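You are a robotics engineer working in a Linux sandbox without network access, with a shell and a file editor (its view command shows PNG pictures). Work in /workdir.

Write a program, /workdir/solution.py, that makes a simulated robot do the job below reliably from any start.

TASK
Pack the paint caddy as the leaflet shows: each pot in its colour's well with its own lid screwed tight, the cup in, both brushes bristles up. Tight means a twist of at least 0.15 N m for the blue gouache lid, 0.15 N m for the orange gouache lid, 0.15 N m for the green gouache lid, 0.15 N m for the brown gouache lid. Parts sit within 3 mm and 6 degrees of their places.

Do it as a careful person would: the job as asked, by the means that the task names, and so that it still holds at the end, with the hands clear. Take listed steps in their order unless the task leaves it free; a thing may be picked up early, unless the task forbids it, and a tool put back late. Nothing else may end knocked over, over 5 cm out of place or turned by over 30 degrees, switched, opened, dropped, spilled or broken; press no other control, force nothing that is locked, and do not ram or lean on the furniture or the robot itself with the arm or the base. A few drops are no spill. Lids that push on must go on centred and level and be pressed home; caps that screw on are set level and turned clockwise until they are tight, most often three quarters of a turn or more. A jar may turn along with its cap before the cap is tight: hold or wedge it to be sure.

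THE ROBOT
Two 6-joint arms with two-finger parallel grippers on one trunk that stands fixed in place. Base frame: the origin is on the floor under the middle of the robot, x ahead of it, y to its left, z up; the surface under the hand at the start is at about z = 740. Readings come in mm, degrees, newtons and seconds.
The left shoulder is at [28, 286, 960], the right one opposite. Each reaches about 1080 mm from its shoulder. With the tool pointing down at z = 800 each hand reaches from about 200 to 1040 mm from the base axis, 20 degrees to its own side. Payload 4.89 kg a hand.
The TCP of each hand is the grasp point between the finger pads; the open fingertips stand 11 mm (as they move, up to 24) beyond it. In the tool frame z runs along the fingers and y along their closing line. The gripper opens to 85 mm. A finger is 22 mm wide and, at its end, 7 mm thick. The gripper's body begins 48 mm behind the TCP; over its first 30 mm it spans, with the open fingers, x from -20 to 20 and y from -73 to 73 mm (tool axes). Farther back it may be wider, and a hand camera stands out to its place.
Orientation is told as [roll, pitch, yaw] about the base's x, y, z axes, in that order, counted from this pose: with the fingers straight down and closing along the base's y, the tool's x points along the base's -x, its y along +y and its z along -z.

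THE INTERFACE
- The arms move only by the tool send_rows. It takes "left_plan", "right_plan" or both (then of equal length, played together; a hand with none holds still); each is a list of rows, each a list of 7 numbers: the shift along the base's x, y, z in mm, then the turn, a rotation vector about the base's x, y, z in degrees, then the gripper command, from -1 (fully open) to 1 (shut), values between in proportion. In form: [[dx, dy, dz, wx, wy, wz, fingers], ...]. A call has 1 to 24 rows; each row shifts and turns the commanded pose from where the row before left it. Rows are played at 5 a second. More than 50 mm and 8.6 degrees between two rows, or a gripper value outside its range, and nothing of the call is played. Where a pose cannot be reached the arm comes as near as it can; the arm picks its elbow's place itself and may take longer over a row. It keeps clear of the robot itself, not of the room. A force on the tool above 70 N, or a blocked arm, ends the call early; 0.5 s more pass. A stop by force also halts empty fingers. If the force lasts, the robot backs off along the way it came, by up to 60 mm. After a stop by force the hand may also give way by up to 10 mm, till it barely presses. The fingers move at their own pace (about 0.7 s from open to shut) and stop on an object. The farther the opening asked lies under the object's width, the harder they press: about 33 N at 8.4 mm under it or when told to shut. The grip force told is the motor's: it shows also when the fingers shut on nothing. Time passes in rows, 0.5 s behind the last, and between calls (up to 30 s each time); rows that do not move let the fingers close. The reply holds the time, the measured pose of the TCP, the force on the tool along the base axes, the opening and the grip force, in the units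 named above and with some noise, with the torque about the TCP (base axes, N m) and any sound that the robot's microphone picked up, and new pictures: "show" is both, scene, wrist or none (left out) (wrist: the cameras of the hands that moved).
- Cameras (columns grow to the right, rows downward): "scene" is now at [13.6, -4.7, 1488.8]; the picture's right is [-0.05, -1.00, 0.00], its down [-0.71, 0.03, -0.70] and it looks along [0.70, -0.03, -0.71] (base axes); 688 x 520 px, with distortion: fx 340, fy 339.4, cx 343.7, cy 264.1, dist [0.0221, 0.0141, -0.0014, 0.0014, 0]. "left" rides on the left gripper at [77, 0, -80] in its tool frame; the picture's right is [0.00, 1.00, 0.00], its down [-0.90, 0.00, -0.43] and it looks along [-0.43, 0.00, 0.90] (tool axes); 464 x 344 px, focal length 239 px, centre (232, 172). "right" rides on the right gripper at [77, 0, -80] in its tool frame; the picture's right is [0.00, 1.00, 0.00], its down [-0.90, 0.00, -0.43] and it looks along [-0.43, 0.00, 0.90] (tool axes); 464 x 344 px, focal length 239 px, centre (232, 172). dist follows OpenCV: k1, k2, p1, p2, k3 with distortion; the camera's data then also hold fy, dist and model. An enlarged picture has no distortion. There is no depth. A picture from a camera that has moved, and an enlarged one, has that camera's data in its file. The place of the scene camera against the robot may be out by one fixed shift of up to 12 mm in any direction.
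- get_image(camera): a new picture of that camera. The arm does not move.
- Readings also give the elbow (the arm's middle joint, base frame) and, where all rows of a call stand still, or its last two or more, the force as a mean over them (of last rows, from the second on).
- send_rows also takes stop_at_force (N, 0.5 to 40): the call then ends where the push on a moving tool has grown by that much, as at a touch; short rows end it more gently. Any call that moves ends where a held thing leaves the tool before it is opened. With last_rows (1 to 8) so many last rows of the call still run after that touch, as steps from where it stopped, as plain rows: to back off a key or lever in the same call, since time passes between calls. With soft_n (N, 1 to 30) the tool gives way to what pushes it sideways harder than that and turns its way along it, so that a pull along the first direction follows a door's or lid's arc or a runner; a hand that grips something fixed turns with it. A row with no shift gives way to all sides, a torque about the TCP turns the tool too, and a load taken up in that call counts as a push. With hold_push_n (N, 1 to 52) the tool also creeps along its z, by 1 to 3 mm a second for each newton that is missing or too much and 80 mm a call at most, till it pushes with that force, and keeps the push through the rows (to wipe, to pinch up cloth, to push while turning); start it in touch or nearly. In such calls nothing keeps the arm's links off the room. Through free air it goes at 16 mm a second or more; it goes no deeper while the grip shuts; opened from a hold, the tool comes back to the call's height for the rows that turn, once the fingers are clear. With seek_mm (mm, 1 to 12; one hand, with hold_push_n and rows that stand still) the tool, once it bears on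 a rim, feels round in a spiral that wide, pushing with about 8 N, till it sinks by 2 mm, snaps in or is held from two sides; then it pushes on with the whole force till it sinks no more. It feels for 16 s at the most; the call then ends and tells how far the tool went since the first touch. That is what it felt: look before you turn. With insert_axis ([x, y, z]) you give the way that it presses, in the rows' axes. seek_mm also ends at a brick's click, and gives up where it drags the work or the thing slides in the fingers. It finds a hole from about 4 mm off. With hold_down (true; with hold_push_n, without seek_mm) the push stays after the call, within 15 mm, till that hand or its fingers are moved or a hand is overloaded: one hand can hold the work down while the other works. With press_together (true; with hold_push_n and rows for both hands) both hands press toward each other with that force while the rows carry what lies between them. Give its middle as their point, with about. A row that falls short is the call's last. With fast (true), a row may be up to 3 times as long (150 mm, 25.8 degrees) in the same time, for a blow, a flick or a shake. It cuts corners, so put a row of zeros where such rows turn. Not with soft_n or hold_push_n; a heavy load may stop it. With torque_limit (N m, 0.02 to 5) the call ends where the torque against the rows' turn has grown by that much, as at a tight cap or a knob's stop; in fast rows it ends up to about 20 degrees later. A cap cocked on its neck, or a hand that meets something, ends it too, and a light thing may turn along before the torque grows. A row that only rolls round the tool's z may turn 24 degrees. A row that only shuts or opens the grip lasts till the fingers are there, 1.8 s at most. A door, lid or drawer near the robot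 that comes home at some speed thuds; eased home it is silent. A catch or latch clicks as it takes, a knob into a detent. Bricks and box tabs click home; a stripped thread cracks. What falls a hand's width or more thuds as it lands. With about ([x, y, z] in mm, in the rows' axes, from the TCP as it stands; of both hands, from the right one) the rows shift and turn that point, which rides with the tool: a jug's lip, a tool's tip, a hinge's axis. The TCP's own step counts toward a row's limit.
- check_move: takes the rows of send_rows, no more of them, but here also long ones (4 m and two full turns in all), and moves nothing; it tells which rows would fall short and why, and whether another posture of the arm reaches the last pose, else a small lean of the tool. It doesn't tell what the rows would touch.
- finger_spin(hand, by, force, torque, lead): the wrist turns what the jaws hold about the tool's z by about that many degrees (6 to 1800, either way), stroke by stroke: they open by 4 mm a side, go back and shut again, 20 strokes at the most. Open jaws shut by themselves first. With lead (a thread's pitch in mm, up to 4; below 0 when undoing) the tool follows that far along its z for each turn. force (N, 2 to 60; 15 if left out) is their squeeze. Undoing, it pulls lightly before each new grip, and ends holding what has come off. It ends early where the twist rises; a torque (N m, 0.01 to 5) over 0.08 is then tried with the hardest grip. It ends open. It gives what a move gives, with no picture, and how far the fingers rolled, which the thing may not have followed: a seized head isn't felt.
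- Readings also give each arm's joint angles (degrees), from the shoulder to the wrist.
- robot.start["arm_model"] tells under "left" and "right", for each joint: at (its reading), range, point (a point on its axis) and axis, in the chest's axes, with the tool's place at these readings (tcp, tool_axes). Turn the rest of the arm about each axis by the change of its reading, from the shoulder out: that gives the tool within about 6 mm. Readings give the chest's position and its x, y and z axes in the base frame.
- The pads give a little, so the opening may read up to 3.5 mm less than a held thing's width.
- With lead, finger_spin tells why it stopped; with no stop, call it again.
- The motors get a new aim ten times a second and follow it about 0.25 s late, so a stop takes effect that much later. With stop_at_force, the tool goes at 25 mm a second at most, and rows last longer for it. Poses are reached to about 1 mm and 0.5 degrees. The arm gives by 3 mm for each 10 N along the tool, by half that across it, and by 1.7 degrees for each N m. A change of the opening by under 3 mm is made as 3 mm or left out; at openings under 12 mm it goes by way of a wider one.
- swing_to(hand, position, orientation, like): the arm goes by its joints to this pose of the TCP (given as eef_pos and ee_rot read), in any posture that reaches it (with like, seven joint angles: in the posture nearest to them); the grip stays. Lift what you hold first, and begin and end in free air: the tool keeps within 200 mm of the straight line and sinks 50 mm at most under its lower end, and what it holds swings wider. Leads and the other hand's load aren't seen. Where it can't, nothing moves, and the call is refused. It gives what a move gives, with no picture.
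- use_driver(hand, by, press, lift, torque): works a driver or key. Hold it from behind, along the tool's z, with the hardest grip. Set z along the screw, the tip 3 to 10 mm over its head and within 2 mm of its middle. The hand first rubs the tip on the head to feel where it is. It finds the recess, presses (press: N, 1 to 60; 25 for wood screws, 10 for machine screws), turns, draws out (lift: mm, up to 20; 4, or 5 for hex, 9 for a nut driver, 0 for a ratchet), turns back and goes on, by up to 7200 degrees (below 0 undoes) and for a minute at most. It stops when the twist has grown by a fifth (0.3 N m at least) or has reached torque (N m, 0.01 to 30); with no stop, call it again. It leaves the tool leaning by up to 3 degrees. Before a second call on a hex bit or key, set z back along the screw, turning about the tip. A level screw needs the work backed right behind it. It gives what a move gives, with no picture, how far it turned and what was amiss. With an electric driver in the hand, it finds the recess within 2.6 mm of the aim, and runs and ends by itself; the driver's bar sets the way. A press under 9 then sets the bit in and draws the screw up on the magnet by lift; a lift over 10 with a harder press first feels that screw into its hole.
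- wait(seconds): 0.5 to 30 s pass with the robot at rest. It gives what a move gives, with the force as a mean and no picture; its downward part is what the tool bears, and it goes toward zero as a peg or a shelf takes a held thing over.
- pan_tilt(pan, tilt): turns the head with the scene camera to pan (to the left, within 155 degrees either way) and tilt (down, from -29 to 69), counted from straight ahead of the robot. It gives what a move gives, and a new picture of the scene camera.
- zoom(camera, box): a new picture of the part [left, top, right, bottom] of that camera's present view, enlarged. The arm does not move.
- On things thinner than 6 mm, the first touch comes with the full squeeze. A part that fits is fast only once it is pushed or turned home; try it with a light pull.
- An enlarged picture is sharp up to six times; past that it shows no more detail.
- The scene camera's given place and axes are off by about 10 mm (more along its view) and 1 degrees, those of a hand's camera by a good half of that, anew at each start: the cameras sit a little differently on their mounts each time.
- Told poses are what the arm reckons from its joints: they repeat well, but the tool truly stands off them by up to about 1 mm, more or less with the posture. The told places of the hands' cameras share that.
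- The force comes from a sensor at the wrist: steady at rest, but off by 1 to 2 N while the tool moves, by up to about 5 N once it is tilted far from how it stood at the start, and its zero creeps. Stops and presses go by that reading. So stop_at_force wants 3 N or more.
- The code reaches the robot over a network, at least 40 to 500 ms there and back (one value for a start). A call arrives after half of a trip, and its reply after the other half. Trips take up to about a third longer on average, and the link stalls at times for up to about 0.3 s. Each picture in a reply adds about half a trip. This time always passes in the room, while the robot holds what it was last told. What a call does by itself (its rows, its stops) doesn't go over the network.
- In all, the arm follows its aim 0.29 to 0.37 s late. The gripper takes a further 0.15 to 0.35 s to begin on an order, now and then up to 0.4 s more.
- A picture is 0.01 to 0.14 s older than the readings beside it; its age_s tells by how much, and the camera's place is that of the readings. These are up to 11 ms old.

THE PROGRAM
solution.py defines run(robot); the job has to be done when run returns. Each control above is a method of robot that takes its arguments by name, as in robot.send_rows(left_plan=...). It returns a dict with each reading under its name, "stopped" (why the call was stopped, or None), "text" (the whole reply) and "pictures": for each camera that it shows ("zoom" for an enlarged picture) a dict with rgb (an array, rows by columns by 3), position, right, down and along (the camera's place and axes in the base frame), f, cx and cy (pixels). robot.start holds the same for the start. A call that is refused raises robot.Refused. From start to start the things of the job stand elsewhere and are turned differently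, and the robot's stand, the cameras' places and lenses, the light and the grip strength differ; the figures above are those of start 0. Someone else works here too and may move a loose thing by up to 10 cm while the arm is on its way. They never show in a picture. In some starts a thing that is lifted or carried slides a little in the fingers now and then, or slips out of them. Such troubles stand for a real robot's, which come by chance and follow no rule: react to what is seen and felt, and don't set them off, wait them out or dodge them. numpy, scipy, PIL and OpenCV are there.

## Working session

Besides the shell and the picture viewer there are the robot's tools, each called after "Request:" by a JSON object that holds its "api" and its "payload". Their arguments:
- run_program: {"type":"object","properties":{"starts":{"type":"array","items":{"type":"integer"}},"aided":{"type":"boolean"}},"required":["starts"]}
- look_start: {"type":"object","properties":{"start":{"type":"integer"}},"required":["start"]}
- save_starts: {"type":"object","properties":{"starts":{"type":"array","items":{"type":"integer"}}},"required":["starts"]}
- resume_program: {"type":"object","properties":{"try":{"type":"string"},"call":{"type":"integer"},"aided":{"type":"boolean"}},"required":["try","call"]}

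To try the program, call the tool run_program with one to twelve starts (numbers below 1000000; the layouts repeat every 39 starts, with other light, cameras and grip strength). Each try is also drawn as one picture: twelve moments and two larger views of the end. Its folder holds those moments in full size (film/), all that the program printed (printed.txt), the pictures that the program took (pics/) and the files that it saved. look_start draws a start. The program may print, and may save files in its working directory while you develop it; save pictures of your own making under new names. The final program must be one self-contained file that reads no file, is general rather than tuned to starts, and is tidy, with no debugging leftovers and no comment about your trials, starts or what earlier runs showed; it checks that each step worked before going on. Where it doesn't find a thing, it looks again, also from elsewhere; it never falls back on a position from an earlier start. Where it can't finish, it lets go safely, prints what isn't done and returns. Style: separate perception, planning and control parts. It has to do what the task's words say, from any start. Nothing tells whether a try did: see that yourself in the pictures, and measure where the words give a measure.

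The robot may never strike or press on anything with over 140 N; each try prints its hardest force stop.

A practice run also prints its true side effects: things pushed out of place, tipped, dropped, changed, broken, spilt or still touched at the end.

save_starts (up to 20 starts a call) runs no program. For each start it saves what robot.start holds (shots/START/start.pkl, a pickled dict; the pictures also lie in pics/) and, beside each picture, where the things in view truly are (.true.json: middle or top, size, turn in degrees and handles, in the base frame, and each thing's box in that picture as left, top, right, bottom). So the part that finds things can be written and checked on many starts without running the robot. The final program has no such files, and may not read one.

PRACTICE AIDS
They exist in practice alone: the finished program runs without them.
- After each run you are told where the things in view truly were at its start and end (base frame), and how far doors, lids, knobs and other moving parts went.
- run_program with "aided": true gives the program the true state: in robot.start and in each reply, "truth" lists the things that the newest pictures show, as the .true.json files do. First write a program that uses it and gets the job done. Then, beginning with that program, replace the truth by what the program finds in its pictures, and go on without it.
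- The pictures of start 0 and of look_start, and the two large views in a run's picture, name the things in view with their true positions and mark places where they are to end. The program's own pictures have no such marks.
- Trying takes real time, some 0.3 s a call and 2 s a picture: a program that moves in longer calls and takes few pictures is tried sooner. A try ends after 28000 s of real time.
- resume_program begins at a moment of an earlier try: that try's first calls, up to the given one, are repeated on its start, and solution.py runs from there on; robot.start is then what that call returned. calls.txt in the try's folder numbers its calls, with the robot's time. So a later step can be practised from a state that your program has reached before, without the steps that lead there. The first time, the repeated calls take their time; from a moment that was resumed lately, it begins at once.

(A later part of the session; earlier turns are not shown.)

```bash
cd /workdir/dev; cat a_geom.py b_model.py
```

```text
from collections import namedtuple
from contextlib import suppress
from functools import lru_cache
from itertools import chain, combinations, islice, product

import numpy as np
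import cv2
from scipy import ndimage
from scipy.optimize import least_squares
from scipy.spatial.transform import Rotation, Slerp

# ======================================================================================
# Geometry helpers (mm and degrees; poses are 4 x 4 matrices in the base frame)
# ======================================================================================

UP = np.array([0.0, 0.0, 1.0])
TOOL_DOWN = np.diag([-1.0, 1.0, -1.0])


def unit(v):
    v = np.asarray(v, float)
    return v / np.maximum(np.linalg.norm(v, axis=-1, keepdims=True), 1e-12)


def cross(a, b):
    return np.array([a[1] * b[2] - a[2] * b[1], a[2] * b[0] - a[0] * b[2], a[0] * b[1] - a[1] * b[0]], float)


def turn(rotvec_deg):
    return Rotation.from_rotvec(np.asarray(rotvec_deg, float), degrees=True).as_matrix()


def turn_vector(matrix):
    return Rotation.from_matrix(matrix).as_rotvec(degrees=True)


def pose(rotation, position):
    out = np.eye(4)
    out[:3, :3], out[:3, 3] = rotation, position
    return out


def shifted(frame, offset):
    return pose(frame[:3, :3], frame[:3, 3] + offset)


def turned_about(frame, point, rotvec_deg):
    rotation = turn(rotvec_deg)
    return pose(rotation @ frame[:3, :3], point + rotation @ (frame[:3, 3] - point))


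def apply(frame, points):
    return np.asarray(points, float) @ frame[:3, :3].T + frame[:3, 3]


def angle_between(a, b):
    return float(np.degrees(np.arccos(np.clip(unit(a) @ unit(b), -1.0, 1.0))))


def aligning(a, b):
    """The smallest rotation that takes direction a to direction b."""
    normal = cross(unit(a), unit(b))
    if np.linalg.norm(normal) < 1e-9:
        normal = across(a)[0]
    return turn(unit(normal) * angle_between(a, b))


def across(axis):
    """Two unit vectors square to the axis and to each other; the first is level."""
    axis = unit(axis)
    first = cross(UP, axis)
    first = unit(first) if np.linalg.norm(first) > 1e-6 else np.array([1.0, 0.0, 0.0])
    return first, cross(axis, first)


def heading(degrees):
    return np.array([np.cos(np.radians(degrees)), np.sin(np.radians(degrees)), 0.0])


def tool_rotation(yaw, lean=0.0):
    """Tool turned by yaw about the vertical; lean > 0 points the fingers away from the camera's side."""
    return turn([0, 0, yaw]) @ turn([0, -lean, 0]) @ TOOL_DOWN


def wrap(degrees):
    return (degrees + 180.0) % 360.0 - 180.0


def flat_distance(a, b):
    return float(np.hypot(a[0] - b[0], a[1] - b[1]))


class Kinematics:
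    """Closed-form kinematics of one arm in its elbow-up posture."""

    def __init__(self, start, side):
        model = start["arm_model"][side]
        points, axes, tcp = np.array(model["point"]), np.array(model["axis"]), np.array(model["tcp"])
        normal = axes[1]
        in_plane = lambda v: float(np.linalg.norm(v - (v @ normal) * normal))
        self.sign = 1.0 if side == "left" else -1.0
        self.base = points[0] + np.array(start["chest position"])
        self.upper, self.fore = in_plane(points[3] - points[1]), in_plane(points[4] - points[3])
        self.lateral = float((points[5] - points[0]) @ normal)
        self.link = abs(float((points[6] - points[5]) @ axes[5]))
        self.tool = float((tcp - points[5]) @ np.array(model["tool_axes"])[2])
        self.limits = np.delete(np.array(model["range"]), 2, axis=0)

    def _plane(self, q0):
        out = heading(-self.sign * q0)
        return out, np.array([-out[1], out[0], 0.0])

    def chain(self, q):
        """Shoulder, elbow, first wrist joint, wrist centre and the tool's pose."""
        out, normal = self._plane(q[0])
        ray = lambda a: out * np.sin(np.radians(a)) + UP * np.cos(np.radians(a))
        elbow = self.base + self.upper * ray(q[1])
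        wrist = elbow + self.fore * ray(q[1] + q[2])
        link = ray(q[1] + q[2] - q[3] + 90.0)
        centre = wrist + self.lateral * normal + self.link * link
        rotation = np.column_stack([-link, normal, cross(-link, normal)])
        rotation = turn(link * self.sign * (q[4] - 90.0)) @ rotation @ turn([0, 0, -self.sign * q[5]])
        return self.base, elbow, wrist, centre, pose(rotation, centre + self.tool * rotation[:, 2])

    def forward(self, q):
        return self.chain(q)[-1]

    def inverse(self, frame, slack=0.0):
        """Joint angles for a tool pose, or None out of reach; with slack 1, no margin is kept to the reach's end."""
        margin, least_bend = 4.0 - 5.0 * slack, 14.0 * (1.0 - slack)
        x, _, z = frame[:3, :3].T
        centre = frame[:3, 3] - self.tool * z - self.base
        radius = np.hypot(centre[0], centre[1])
        if radius < 2.0 * abs(self.lateral):
            return None
        azimuth = np.degrees(np.arctan2(centre[1], centre[0]) - np.arcsin(self.lateral / radius))
        out, normal = self._plane(-self.sign * azimuth)
        z_out, z_side = z @ out, z @ normal
        if abs(z_side) > 0.95:
            return None
        slope = np.arctan2(-z[2], z_out)
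        link = out * np.sin(slope) + UP * np.cos(slope)
        wrist = centre - self.link * link
        reach, height = wrist @ out, wrist[2]
        cosine = (reach ** 2 + height ** 2 - self.upper ** 2 - self.fore ** 2) / (2 * self.upper * self.fore)
        if not -1.0 < cosine < np.cos(np.radians(least_bend)):
            return None
        bend = np.arccos(cosine)
        lift = np.arctan2(reach, height) - np.arctan2(self.fore * np.sin(bend), self.upper + self.fore * cosine)
        roll = np.degrees(np.arctan2(x @ cross(link, z), -x @ link))
        q = np.array([-self.sign * azimuth, np.degrees(lift), np.degrees(bend),
                      np.degrees(lift + bend - slope) + 90.0,
                      90.0 + self.sign * np.degrees(np.arcsin(z_side)), -self.sign * roll])
        if np.any(q < self.limits[:, 0] + margin) or np.any(q > self.limits[:, 1] - margin):
            return None
        return q


# ======================================================================================
# Model of the things
# ======================================================================================

TABLE_Z = 740.0
BOARD_SIZE = (320.0, 270.0, 12.0)
RAIL_SIZE, STOP_SIZE, RAIL_OFFSETS = (8.0, 62.0, 10.0), (8.0, 24.0, 16.0), (-33.0, 27.0)
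LEAFLET_WIDTH, LEAFLET_SLOPE = 420.0, 0.35
COLOURS = ("brown", "blue", "orange", "green")

# The caddy's frame: origin under its middle, x along its front row of wells, y to the back row.
CADDY_SIZE = (244.0, 160.0, 20.3)
WELL_FLOOR, PLAY = 6.0, 0.6
RING_RADII = (23.5, 29.7)
WELLS = {"blue": (-78.0, -39.0), "orange": (0.0, -39.0), "green": (78.0, -39.0),
         "brown": (-78.0, 39.0), "cup": (0.0, 39.0)}
BLOCK_MIDDLE, BLOCK_SIZE = (80.5, 39.0), (75.0, 38.0, 36.0)
HOLES = {"thick brush": (60.0, 39.0), "thin brush": (100.0, 39.0)}


class Shape:
    """A solid of revolution; the profile of its painted part is (radius, height from its middle) pairs."""

    def __init__(self, kind, radius, half, profile):
        self.kind, self.radius, self.half, self.profile = kind, radius, half, np.array(profile, float)


POT = Shape("pot", 21.0, 25.0, [(19.2, -25.0), (21.0, -22.0), (20.9, 13.0), (18.5, 25.0)])
LID = Shape("lid", 23.0, 6.5, [(22.7, -6.5), (22.8, 5.1), (21.3, 6.3)])
CUP = Shape("cup", 22.0, 23.0, [(20.3, -23.3), (22.0, -20.5), (22.1, 23.0)])
THICK_BRUSH = Shape("brush", 8.0, 58.0, [(6.6, -57.6), (7.4, -56.0), (8.0, 22.0)])
THIN_BRUSH = Shape("brush", 6.0, 58.0, [(4.9, -57.6), (5.5, -56.0), (6.0, 22.0)])
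LID_SINK, LID_TRAVEL = 3.0, 4.0

PARTS = {**{c + " pot": (POT, c) for c in COLOURS}, **{c + " lid": (LID, c) for c in COLOURS},
         "cup": (CUP, "white"), "thick brush": (THICK_BRUSH, "red"), "thin brush": (THIN_BRUSH, "yellow")}


class Thing:
    """A part at a pose; its axis points to its mouth, top or bristles."""

    def __init__(self, name, centre, axis):
        self.name, self.centre, self.axis = name, np.array(centre, float), unit(axis)
        self.shape, self.colour = PARTS[name]

    def moved(self, frame):
        return Thing(self.name, apply(frame, self.centre), frame[:3, :3] @ self.axis)

    @property
    def tilt(self):
        return angle_between(self.axis, UP)

    @property
    def is_plain(self):
        """Whether it rests as such a part mostly does: a brush lying, anything else upright."""
        return abs(self.tilt - 90.0 * (self.shape.kind == "brush")) < 3.0

    @property
    def lowest(self):
        sine = np.hypot(self.axis[0], self.axis[1])
        return float(self.centre[2] - self.shape.half * abs(self.axis[2]) - self.shape.radius * sine)

    def resting_on(self, level):
        return Thing(self.name, self.centre + (level - self.lowest) * UP, self.axis)

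    @property
    def axes(self):
        """A rotation whose z is the axis and whose x is level."""
        return np.column_stack([*across(self.axis), self.axis])

    def settled(self):
        """The thing with its axis made plumb or level where it nearly is."""
        if abs(self.axis[2]) > 0.997:
            return Thing(self.name, self.centre, UP * self.axis[2])
        return Thing(self.name, self.centre, self.axis * [1, 1, abs(self.axis[2]) > 0.05])

    def circle(self, radius, height, count):
        first, second = across(self.axis)
        angles = np.linspace(0.0, 2 * np.pi, count, endpoint=False)[:, None]
        return self.centre + height * self.axis + radius * (np.cos(angles) * first + np.sin(angles) * second)

    def surface(self, count=12):
        heights = np.linspace(-self.shape.half, self.shape.half, int(self.shape.half / 12) + 2)
        return np.vstack([self.circle(self.shape.radius, h, count) for h in heights])

    def distance(self, points):
        offset = points - self.centre
        along = offset @ self.axis
        radial = np.sqrt(np.maximum((offset ** 2).sum(-1) - along ** 2, 0.0)) - self.shape.radius
        return outside_distance(np.stack([radial, np.abs(along) - self.shape.half], -1))


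def is_near(thing, other):
    return thing.name == other.name and np.linalg.norm(thing.centre - other.centre) < 7.0


class Box:
    """An upright box that stands on the origin of its frame."""

    def __init__(self, frame, size):
        self.frame, self.size = frame, np.array(size, float)
        self.top = float(frame[2, 3] + size[2])

    def local(self, points):
        return (np.asarray(points, float) - self.frame[:3, 3]) @ self.frame[:3, :3]

    def distance(self, points):
        return outside_distance(np.abs(self.local(points) - [0, 0, self.size[2] / 2]) - self.size / 2)

    def edge_distance(self, point):
        """Level distance from the outline; below zero inside it."""
        return float(outside_distance(np.abs(self.local(point)[:2]) - self.size[:2] / 2))

    def outward(self, point):
        """The level direction that leads away from the box's nearest edge."""
        return unit([self.edge_distance(point + step) - self.edge_distance(point - step) for step in np.eye(3)])


def outside_distance(excess):
    return np.linalg.norm(np.maximum(excess, 0.0), axis=-1) + np.minimum(excess.max(-1), 0.0)


def level_frame(x, y, yaw, z=TABLE_Z):
    return pose(turn([0, 0, yaw]), [x, y, z])


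def yaw_of(frame):
    return float(np.degrees(np.arctan2(frame[1, 0], frame[0, 0])))


class World:
    """What is known of the table: the parts, the caddy, the boards, the leaflet and the walls.

    `unaccounted` has, for each part that is lost from sight, the spot where it was last."""

    def __init__(self):
        self.things, self.caddy, self.boards, self.rack = {}, None, [], []
        self.far_wall, self.right_wall, self.front_edge = np.inf, -np.inf, -np.inf
        self.leaflet_foot = np.array([np.inf, 0.0])
        self.unaccounted = {}

    def place(self, name, caddy=None):
        """The part as it is to sit in the caddy."""
        shape, colour = PARTS[name]
        spot = HOLES[name] if shape.kind == "brush" else WELLS["cup" if shape is CUP else colour]
        height = WELL_FLOOR + (2 * POT.half - LID_SINK if shape is LID else shape.half)
        return Thing(name, apply(self.caddy if caddy is None else caddy, [*spot, height]), UP)

    def seats(self, name):
        """Every way in which the part can sit in the caddy: its own place first."""
        place = self.place(name)
        if place.shape is LID:
            spots = [self.place(c + " lid").centre + LID_TRAVEL * UP for c in COLOURS if self.is_placed(c + " pot")]
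        else:
            spots = [] if place.shape.kind == "brush" else [apply(self.caddy, [*w, place.centre[2] - self.caddy[2, 3]])
                                                            for w in WELLS.values()]
        return [place] + [Thing(name, spot, UP) for spot in spots]

    def is_placed(self, name):
        """Whether the part is known to sit in its place; a lid need not be screwed down."""
        thing, place = self.things.get(name), self.place(name)
        return (thing is not None and flat_distance(thing.centre, place.centre) < 4.0 and thing.tilt < 6.0
                and -3.5 < thing.centre[2] - place.centre[2] < 3.5 + LID_TRAVEL * (thing.shape is LID))

    def in_the_way(self, name):
        """The loose parts that lie in or over this one's place."""
        column = np.vstack([self.place(name).surface() + rise * UP for rise in (0.0, 20.0, 40.0)])
        column = np.vstack([column, (column + self.place(name).centre) / 2])
        return [n for n, t in self.things.items() if n != name and not self.is_placed(n) and t.distance(column).min() < 1.0]

    def boxes(self):
        block = self.caddy @ level_frame(*BLOCK_MIDDLE, 0.0, 0.0)
        return self.boards + self.rack + [Box(self.caddy, CADDY_SIZE), Box(block, BLOCK_SIZE)]

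    def supports(self, shape):
        """What a part of that shape may rest on, besides the table."""
        caddy, high = Box(self.caddy, CADDY_SIZE), BOARD_SIZE[2] + RAIL_SIZE[2]
        if shape.kind != "brush":
            return self.boards + [caddy]
        if not self.rack:
            return [Box(b.frame, [*BOARD_SIZE[:2], high]) for b in self.boards] + [caddy]
        middle = np.mean([b.frame[:3, 3] for b in self.rack], axis=0)
        return self.boards + [Box(level_frame(*middle[:2], yaw_of(self.rack[0].frame)), [40.0, 110.0, high]), caddy]

    def level_at(self, point, inset=0.0):
        return max([TABLE_Z] + [b.top for b in self.supports(POT) if b.edge_distance(point) < -inset])

    def on_bench(self, point):
        """Whether a point, as seen from the robot, lies over the table and not behind the leaflet."""
        foot = self.leaflet_foot
        hidden = point[0] > foot[0] and abs(point[1] * foot[0] / point[0] - foot[1]) < LEAFLET_WIDTH / 2
        return self.front_edge < point[0] < self.far_wall and self.right_wall < point[1] < 650.0 and not hidden

    def clearance(self, points, radii, ignore=(), above=-np.inf):
        """Least gap between the balls and all solids whose top is higher than `above`."""
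        x, y, z = points.T
        leaflet = np.column_stack([0.94 * (self.leaflet_foot[0] + LEAFLET_SLOPE * (z - TABLE_Z) - x),
                                   np.abs(y - self.leaflet_foot[1]) - LEAFLET_WIDTH / 2 - 8.0])
        gap = np.min([self.far_wall - x, y - self.right_wall, outside_distance(leaflet)], axis=0)
        if above < TABLE_Z:
            gap = np.minimum(gap, z - TABLE_Z)
        least = float((gap - radii).min())
        low = z - radii < TABLE_Z + 160.0
        if not low.any():
            return least
        points, radii = points[low], radii[low]
        lower, upper = points.min(0) - 130.0, points.max(0) + 130.0
        solids = [b for b in self.boxes() if b.top > above]
        perhaps = {n: self.place(n) for n in HOLES if n in self.unaccounted}
        solids += [t for n, t in {**perhaps, **self.things}.items()
                   if n not in ignore and np.all(t.centre > lower) and np.all(t.centre < upper)]
        return min([least] + [float((solid.distance(points) - radii).min()) for solid in solids])
```

```bash
cd /workdir/dev; cat d_plan.py
```

```text
# ======================================================================================
# Planning
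# ======================================================================================

FULL_OPENING = 85.0
PAD_HALF_WIDTH, PAD_LENGTH = 11.0, 37.5
SAFE_Z = TABLE_Z + 74.0
HEAD = np.array([15.0, 0.0, 1490.0])
PARK = {"left": (500.0, 430.0, 1150.0), "right": (500.0, -400.0, 1150.0)}


def fingertip(opening):
    """How far the fingertips stand beyond the TCP; they move on an arc."""
    return float(np.sqrt(57.5 ** 2 - (opening / 2 - 5.5) ** 2) - 33.0)


@lru_cache(maxsize=None)
def gripper_balls(opening):
    """Balls (centres in the tool frame, radii) that cover the gripper and its camera."""
    tip, face = fingertip(opening), opening / 2
    balls = []
    for side in (-1.0, 1.0):
        balls += [(x, side * (face + y), tip - z, 0.0) for x in (-11, 0, 11) for y in (0.5, 7.5) for z in (0, 12, 24, 36)]
        balls += [(x, side * (face + 14), tip - z, 0.0) for x in (-8, 0, 8) for z in (6, 18, 30)]
        balls += [(x, side * (face + y), tip - 49, 12.0) for x in (-9, 9) for y in (9, 24)]
        balls += [(x, side * (face + 24 + share * (38 - face)), tip - 49 - share * (tip + 36), 14.0)
                  for x in (-4, 4) for share in (0.35, 0.7, 1.0)]
        balls += [(0, side * 22, z, 25.0) for z in (-72, -92)]
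    balls += [(0, 0, z, 44.0) for z in (-120, -150, -185, -215)]
    balls += [(80, 0, -98, 28.0), (50, 0, -116, 20.0), (-44, 0, -96, 24.0), (-44, 0, -120, 24.0)]
    balls = np.array(balls, float)
    return balls[:, :3], balls[:, 3]


def lowest_point(frame, opening, load=None):
    centres, radii = gripper_balls(round(opening))
    lowest = float((apply(frame, centres)[:, 2] - radii).min())
    return min(lowest, load.moved(frame).lowest) if load else lowest


class Planner:
    """Finds reachable, clear poses and ways for one arm."""

    def __init__(self, kinematics, world):
        self.kin, self.world = kinematics, world

    def body(self, q, opening, load=None):
        _, elbow, wrist, centre, frame = self.kin.chain(q)
        centres, radii = gripper_balls(round(opening))
        link = unit(cross(frame[:3, 2], cross(UP, wrist - self.kin.base)))
        knee = centre - self.kin.link * link
        arm = [centre - 15.0 * frame[:3, 2], (centre + knee) / 2, knee - 15.0 * link, (knee + wrist) / 2, wrist]
        arm += [wrist + share * (elbow - wrist) for share in (0.15, 0.3, 0.5)]
        points, sizes = [apply(frame, centres), arm], [radii, [58.0, 50.0, 58.0, 50.0, 68.0, 52.0, 52.0, 52.0]]
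        if load:
            points.append(load.moved(frame).surface())
            sizes.append(np.zeros(len(points[-1])))
        return np.vstack(points), np.concatenate(sizes)

    def clearance(self, frames, opening, load=None, slack=0.0, **options):
        """Least gap along the poses, or None where one is out of reach; slack (0 to 1) uses up the joints' margins."""
        joints = [self.kin.inverse(frame, slack) for frame in frames]
        if any(q is None for q in joints) or np.abs(np.diff(joints, axis=0)).max(initial=0.0) > 60.0:
            return None
        bodies = [self.body(q, opening, load) for q in joints]
        return self.world.clearance(np.vstack([b[0] for b in bodies]), np.concatenate([b[1] for b in bodies]), **options)

    def raised(self, frame, height, opening, load):
        """The pose with its lowest point lifted to that height, drawn in where the reach asks for it."""
        rise = height - lowest_point(frame, opening, load)
        if rise <= 0.5:
            return frame
        inward = unit((self.kin.base - frame[:3, 3]) * [1, 1, 0])
        for pull in np.arange(0.0, rise + 1.0, 6.0):
            candidate = shifted(frame, rise * UP + pull * inward)
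            if self.kin.inverse(candidate, 0.8) is not None:
                return candidate
        return None

    def route(self, start, goal, opening, load=None):
        """Poses from start to goal: up, across by the joints, and down."""
        ignore = (load.name,) if load else ()
        best, best_gap = None, -np.inf
        own = [self.clearance([frame], opening, load, 1.0, ignore=ignore) for frame in (start, goal)]
        least = min([2.0] + [gap - 0.5 for gap, frame in zip(own, (start, goal))
                             if gap is not None and lowest_point(frame, opening, load) > SAFE_Z - 30.0])
        for height in SAFE_Z + np.array([0.0, 25.0, 60.0, 100.0, 160.0]):
            ends = [self.raised(frame, height, opening, load) for frame in (start, goal)]
            if ends[0] is None or ends[1] is None:
                continue
            joints = [self.kin.inverse(frame, 1.0) for frame in ends]
            if joints[0] is None or joints[1] is None:
                continue
            count = int(np.abs(joints[1] - joints[0]).max() / 2.0) + 2
            way = np.linspace(joints[0], joints[1], count)
            frames = [self.kin.forward(q) for q in way]
            sag = max(SAFE_Z - 3.0 - min(lowest_point(f, opening, load) for f in frames), 0.0)
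            gap = min(self.world.clearance(*self.body(q, opening, load), ignore=ignore) for q in way) - sag
            if gap > best_gap + 1.0:
                best, best_gap = [ends[0]] + frames[1:-1] + [ends[1], goal], gap
            if gap >= 10.0 and sag == 0.0:
                break
        return best if best_gap > least else None

    def viewpoint(self, target, distance, yaw, lean=0.0, opening=FULL_OPENING, spread=40):
        """A clear pose, as near to that yaw and lean as may be, whose camera looks at the target."""
        options = [(abs(dy) + 1.5 * abs(dl), yaw + dy, lean + dl)
                   for dy in range(-spread, spread + 1, 10) for dl in range(0, 50, 5)]
        for _, y, l in sorted(options):
            rotation = tool_rotation(y, l)
            seen_at = HAND_CAMERA[:3, 3] + distance * HAND_CAMERA[:3, 2]
            frame = pose(rotation, target - rotation @ seen_at)
            gap = self.clearance([frame], opening)
            if gap is not None and gap > 12.0 and lowest_point(frame, opening) >= SAFE_Z - 3.0:
                return frame
        return None


HOVER, APPROACH = 64.0, 70.0

# For each kind: the stretch of its axis that the pads may bear on, the least length of that
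# contact, and heights for the pads' middle with the best first.
HOLDS = {"pot": ((-22.0, 13.0), 10.0, (4.0, 8.0, 11.0, -2.0, -12.0, -20.0)),
         "cup": ((-20.0, 23.0), 10.0, (9.0, 13.0, 16.0, 2.0, -10.0, -18.0)),
         "lid": ((-6.5, 5.5), 4.5, (2.0, 10.5, 12.0, -10.5)),
         "brush": ((-30.0, 40.0), 6.0, (2.0, -6.0, 10.0, -14.0, 20.0))}


def gripping(thing, spin, lean, height):
    """The tool's pose when it is spun about the thing's axis and leans from it, with the pads at that height."""
    rotation = thing.axes @ tool_rotation(spin, lean)
    depth = fingertip(2 * thing.shape.radius) - PAD_HALF_WIDTH
    return pose(rotation, thing.centre + height * thing.axis - depth * rotation[:, 2])


def contact_length(load, overhang=0.0):
    """How much of a held thing's side lies on the pads, or within `overhang` beyond their tips."""
    heights = np.arange(*HOLDS[load.shape.kind][0], 0.5)
    x, _, z = (load.centre + heights[:, None] * load.axis).T
    tip = fingertip(2 * load.shape.radius)
    return 0.5 * np.count_nonzero((np.abs(x) < PAD_HALF_WIDTH) & (z < tip + overhang) & (z > tip - PAD_LENGTH))


def following(tool, old, new):
    """The tool's pose carried along by the least move that takes a thing from one pose to another."""
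    return shifted(turned_about(tool, old.centre, turn_vector(aligning(old.axis, new.axis))), new.centre - old.centre)


def backed(tool, distance):
    return shifted(tool, -distance * tool[:3, 2])


def crowding(gap):
    return 0.0 if gap >= 12.0 else 60.0 / max(gap, 1.0) - 5.0


Transfer = namedtuple("Transfer", "cost side thing grasp opening goal")


class GraspPlanner(Planner):
    """Finds how one arm takes a part, sets it down and turns a lid."""

    def strain(self, frame):
        """A cost that grows as the pose nears the end of the arm's reach or of the wrist's turn."""
        q = self.kin.inverse(frame, 1.0)
        return 0.03 * abs(q[5]) + 0.3 * max(35.0 - q[2], 0.0)

    def placing(self, load, goal, slack=0.0):
        """The best (cost, pose) that puts the held thing on the goal, or None; slack narrows the margins."""
        width, best = 2 * load.shape.radius, None
        level = self.world.level_at(goal.centre)
        toward = unit(cross([0.0, 1.0, 0.0], load.axis))
        held = np.column_stack([toward, cross(load.axis, toward), load.axis])
        for spin in range(0, 360, 15):
            rotation = goal.axes @ turn([0, 0, spin]) @ held.T
            frame = pose(rotation, goal.centre - rotation @ load.centre)
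            if rotation[2, 2] > 0.15 * slack - 0.45 or lowest_point(frame, width) < level + 0.9 - 5.0 * slack:
                continue
            gap = self.clearance([shifted(frame, HOVER * UP), frame, backed(frame, APPROACH)], width + 10.0,
                                 slack=slack, ignore=(load.name,), above=level + 0.5)
            if gap is not None and gap > 2.5 - 3.0 * slack:
                cost = crowding(gap) + self.strain(frame) + 0.1 * angle_between(rotation[:, 2], -UP) + 20 * abs(rotation[2, 1])
                best = (cost, frame) if best is None or cost < best[0] else best
        return best

    def taking(self, thing, frame):
        """The best (cost, opening) for taking the thing at that pose, or None."""
        width = 2 * thing.shape.radius
        level = min(self.world.level_at(thing.centre), thing.lowest + 0.5)
        options = dict(ignore=(thing.name,), above=level + 1.0)
        closed = self.clearance([frame, shifted(frame, 16.0 * UP)], width, **options)
        if closed is None or closed < 1.3:
            return None
        choices = []
        for margin in (20.0, 10.0):
            gap = self.clearance([backed(frame, d) for d in (APPROACH, 35.0, 15.0, 0.0)], width + margin, **options)
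            if gap is not None and gap > 1.3 and lowest_point(frame, width + margin) > level + 0.8:
                choices.append((0.5 * crowding(closed) + crowding(gap) + 0.4 * (20.0 - margin), width + margin))
        return (min(choices)[0] + self.strain(frame), min(choices)[1]) if choices else None

    def grasps(self, thing, leans):
        """Poses that grip the thing and stay above its support, as (cost, pose), the cheapest first."""
        _, least, heights = HOLDS[thing.shape.kind]
        width, top = 2 * thing.shape.radius, self.world.level_at(thing.centre)
        level = min(top, thing.lowest + 0.5)
        if thing.shape is LID and abs(thing.axis[2]) > 0.7:
            heights = (2.0 * np.sign(thing.axis[2]),)
        found = []
        for (lean, lean_cost), spin in product(leans, range(0, 360, 15)):
            frame = gripping(thing, spin, lean, heights[0])
            slant = angle_between(frame[:3, 2], -UP)
            if slant > 56.0 or abs(frame[2, 1]) > 0.52 or self.kin.inverse(frame) is None:
                continue
            for rank, height in enumerate(heights):
                frame = gripping(thing, spin, lean, height)
                lifts = [max(z + 1.4 - lowest_point(frame, width), 0.0) for z in (level, top)]
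                extras = (0.0,) if thing.tilt < 3.0 and thing.shape is not LID else (0, 1.5, 3, 4.5, 6.5, 10, 13)
                for extra in {*extras, lifts[1] - lifts[0]}:
                    raised = shifted(frame, (lifts[0] + extra) * UP)
                    load = thing.moved(np.linalg.inv(raised))
                    cost = lean_cost + 0.1 * slant + 25 * abs(frame[2, 1]) + 2 * rank + extra
                    if contact_length(load, -1.5) >= least:
                        found.append((cost + 20 * least / contact_length(load), raised))
                    elif (abs(lean) == 90 or thing.shape is LID) and thing.shape.kind != "brush" \
                            and contact_length(load, 2.5) >= least:
                        found.append((cost + 190.0 - 40.0 * contact_length(load, 2.5) / least, raised))
        return sorted(found, key=lambda pair: pair[0])

    def transfer(self, side, thing, goal, leans):
        """The cheapest way to take the thing and put it on the goal, or None."""
        best, placings = None, {}
        for cost, frame in self.grasps(thing, leans):
            if best and cost + min(p[0] for p in placings.values() if p) >= best.cost:
                break
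            load = thing.moved(np.linalg.inv(frame))
            key = (*np.round(load.centre[::2]), *np.round(load.axis * 20))
            taking = self.taking(thing, frame) if placings.get(key, True) else None
            if taking and key not in placings:
                placings[key] = self.placing(load, goal)
            if taking and placings[key] and (best is None or cost + taking[0] + placings[key][0] < best.cost):
                best = Transfer(cost + taking[0] + placings[key][0], side, thing, frame, taking[1], goal)
        return best

    def stroke(self, lid, opening):
        """The longest clockwise stroke on a lid that sits on its pot, as (cost, spin at its start, lean, sweep)."""
        best = None
        for lean in (0, 6, -6, 12, -12, 18, -18, 25, -25, 32, -32):
            if best and best[0] < abs(lean):
                break
            sweep, roll = -10, None
            for spin in range(-360, 361, 10):
                frame = gripping(lid, spin, lean, 0.0)
                gap = self.clearance([frame, backed(frame, APPROACH)], opening, ignore=(lid.name, lid.colour + " pot"))
                q = self.kin.inverse(frame) if gap is not None and gap > 3.0 else None
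                sweep = -10 if q is None else sweep + 10 if roll is None or abs(q[5] - roll) < 30.0 else 0
                roll = None if q is None else q[5]
                cost = abs(lean) + 1500.0 / max(min(sweep, 280), 1)
                if sweep >= 40 and (best is None or cost < best[0]):
                    best = (cost, spin, lean, sweep)
        return best


def leans_for(thing, goal, final):
    """Leans of the tool from the thing's axis that suit this move, each with its cost."""
    both = lambda leans, cost: [(sign * lean, cost(lean) + 15.0 * (sign < 0 and lean < 70))
                                for lean in leans for sign in (1, -1) if sign > 0 or lean]
    if thing.tilt < 45.0:
        return both((0, 8, 16, 24, 32) + (() if final else (40,)), lambda lean: 0.8 * lean)
    if goal.tilt < 45.0:
        return [] if thing.tilt > 120.0 else both((36, 40, 45, 50, 55, 60), lambda lean: 0.4 * abs(lean - 45))
    return both((90, 80, 100, 70, 110, 60, 120, 50, 130, 137, 144, 150), lambda lean: 0.2 * abs(lean - 90))


def free_spots(world, thing, count=4):
    """Points on the bare table before the caddy with room for the thing and the fingers."""
    wanted = np.array([max(world.front_edge + 130.0, world.caddy[0, 3] - 230.0),
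                       world.caddy[1, 3] + np.clip(thing.centre[1] - world.caddy[1, 3], -120.0, 120.0)])
    solids = world.boxes() + [t for n, t in world.things.items() if n != thing.name]
    points = np.array([(x, y, TABLE_Z + 8.0) for x in np.arange(world.front_edge + 85.0, world.caddy[0, 3], 20.0)
                       for y in np.arange(world.right_wall + 170.0, 400.0, 20.0)])
    room = np.min([solid.distance(points) for solid in solids], axis=0) - thing.shape.half
    cost = np.linalg.norm(points[:, :2] - wanted, axis=1) + 6.0 * np.maximum(75.0 - room, 0.0)
    spots = []
    for index in np.argsort(cost):
        if room[index] > 22.0 and len(spots) < count and all(flat_distance(points[index], s) > 90.0 for s in spots):
            spots.append(points[index])
    return spots


def viewpoints(planners, point, distance=230.0):
    """Two (side, pose) pairs from which hand cameras see the point from well apart, and aside from the head's view."""
    options = [(side, p.viewpoint(point, distance, yaw, lean, spread=0))
               for side, p in planners.items() for yaw in range(-180, 180, 30) for lean in (0.0, 20.0)]
    options = [(side, frame, frame[:3, :3] @ HAND_CAMERA[:3, 2]) for side, frame in options if frame is not None]
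    head = unit(point - HEAD)

    def worth(pair):
        (side, _, first), (other, _, second) = pair
        apart = [min(angle_between(a, b), 60.0) for a, b in ((first, second), (first, head), (second, head))]
        return 2.0 * apart[0] + 0.5 * sum(apart[1:]) + 8.0 * (side == other) - 40.0 * max(first[2], second[2], -0.8)

    return [option[:2] for option in max(combinations(options, 2), key=worth, default=())]


def search_points(world, hints):
    """Points on the table to look at for a lost part: the hints, then the rest, from near them outward."""
    grid = [np.array([x, y, TABLE_Z]) for x in np.arange(world.front_edge + 110.0, world.leaflet_foot[0], 190.0)
            for y in np.arange(world.right_wall + 130.0, 600.0, 200.0)]
    last = hints[-1] if hints else world.caddy[:3, 3]
    return hints + sorted(grid, key=lambda point: flat_distance(point, last))


def rests(world, thing, upright):
    """Poses on free spots in which the thing can be left for a while."""
    for spot in free_spots(world, thing):
        for axis in [UP] if upright else [heading(a) for a in (180, 140, 220, 100, 260, 50, 310, 0)]:
            yield Thing(thing.name, spot, axis).resting_on(TABLE_Z)


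def cheapest(planners, thing, goal, final):
    moves = [p.transfer(side, thing, goal, leans_for(thing, goal, final)) for side, p in planners.items()]
    return min([m for m in moves if m], key=lambda m: m.cost, default=None)


def plan_move(planners, world, thing):
    """The next move that brings the thing nearer to its place: straight there, or by way of a rest on the table."""
    place = world.place(thing.name)
    if world.in_the_way(thing.name):
        return None
    direct = cheapest(planners, thing, place, True) if thing.shape.kind == "brush" or thing.tilt < 45.0 else None
    return direct or plan_aside(planners, world, thing)


def can_take(planners, thing, goal):
    """Whether any hand has room for a grasp that suits a move to such a goal."""
    leans = leans_for(thing, goal, False)
    return any(p.taking(thing, frame) for p in planners.values() for _, frame in p.grasps(thing, leans))


def plan_aside(planners, world, thing):
    """A move to a free spot on the table, from which the thing is easier to put in its place."""
    is_brush = thing.shape.kind == "brush"
    upright, lying = list(islice(rests(world, thing, True), 2 * (not is_brush))), list(rests(world, thing, False))
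    goals = upright if upright and can_take(planners, thing, upright[0]) else []
    if lying and (is_brush or thing.tilt > 45.0) and can_take(planners, thing, lying[0]):
        after = world.place(thing.name) if is_brush else upright[0]
        goals = chain(goals, islice((goal for goal in lying if cheapest(planners, goal, after, is_brush)), 6))
    best = None
    for goal in goals:
        move = cheapest(planners, thing, goal, False)
        if move and (move.cost < 55.0 or is_brush):
            return move
        best = move if move and (best is None or move.cost < best.cost - 15.0) else best
    return best
```

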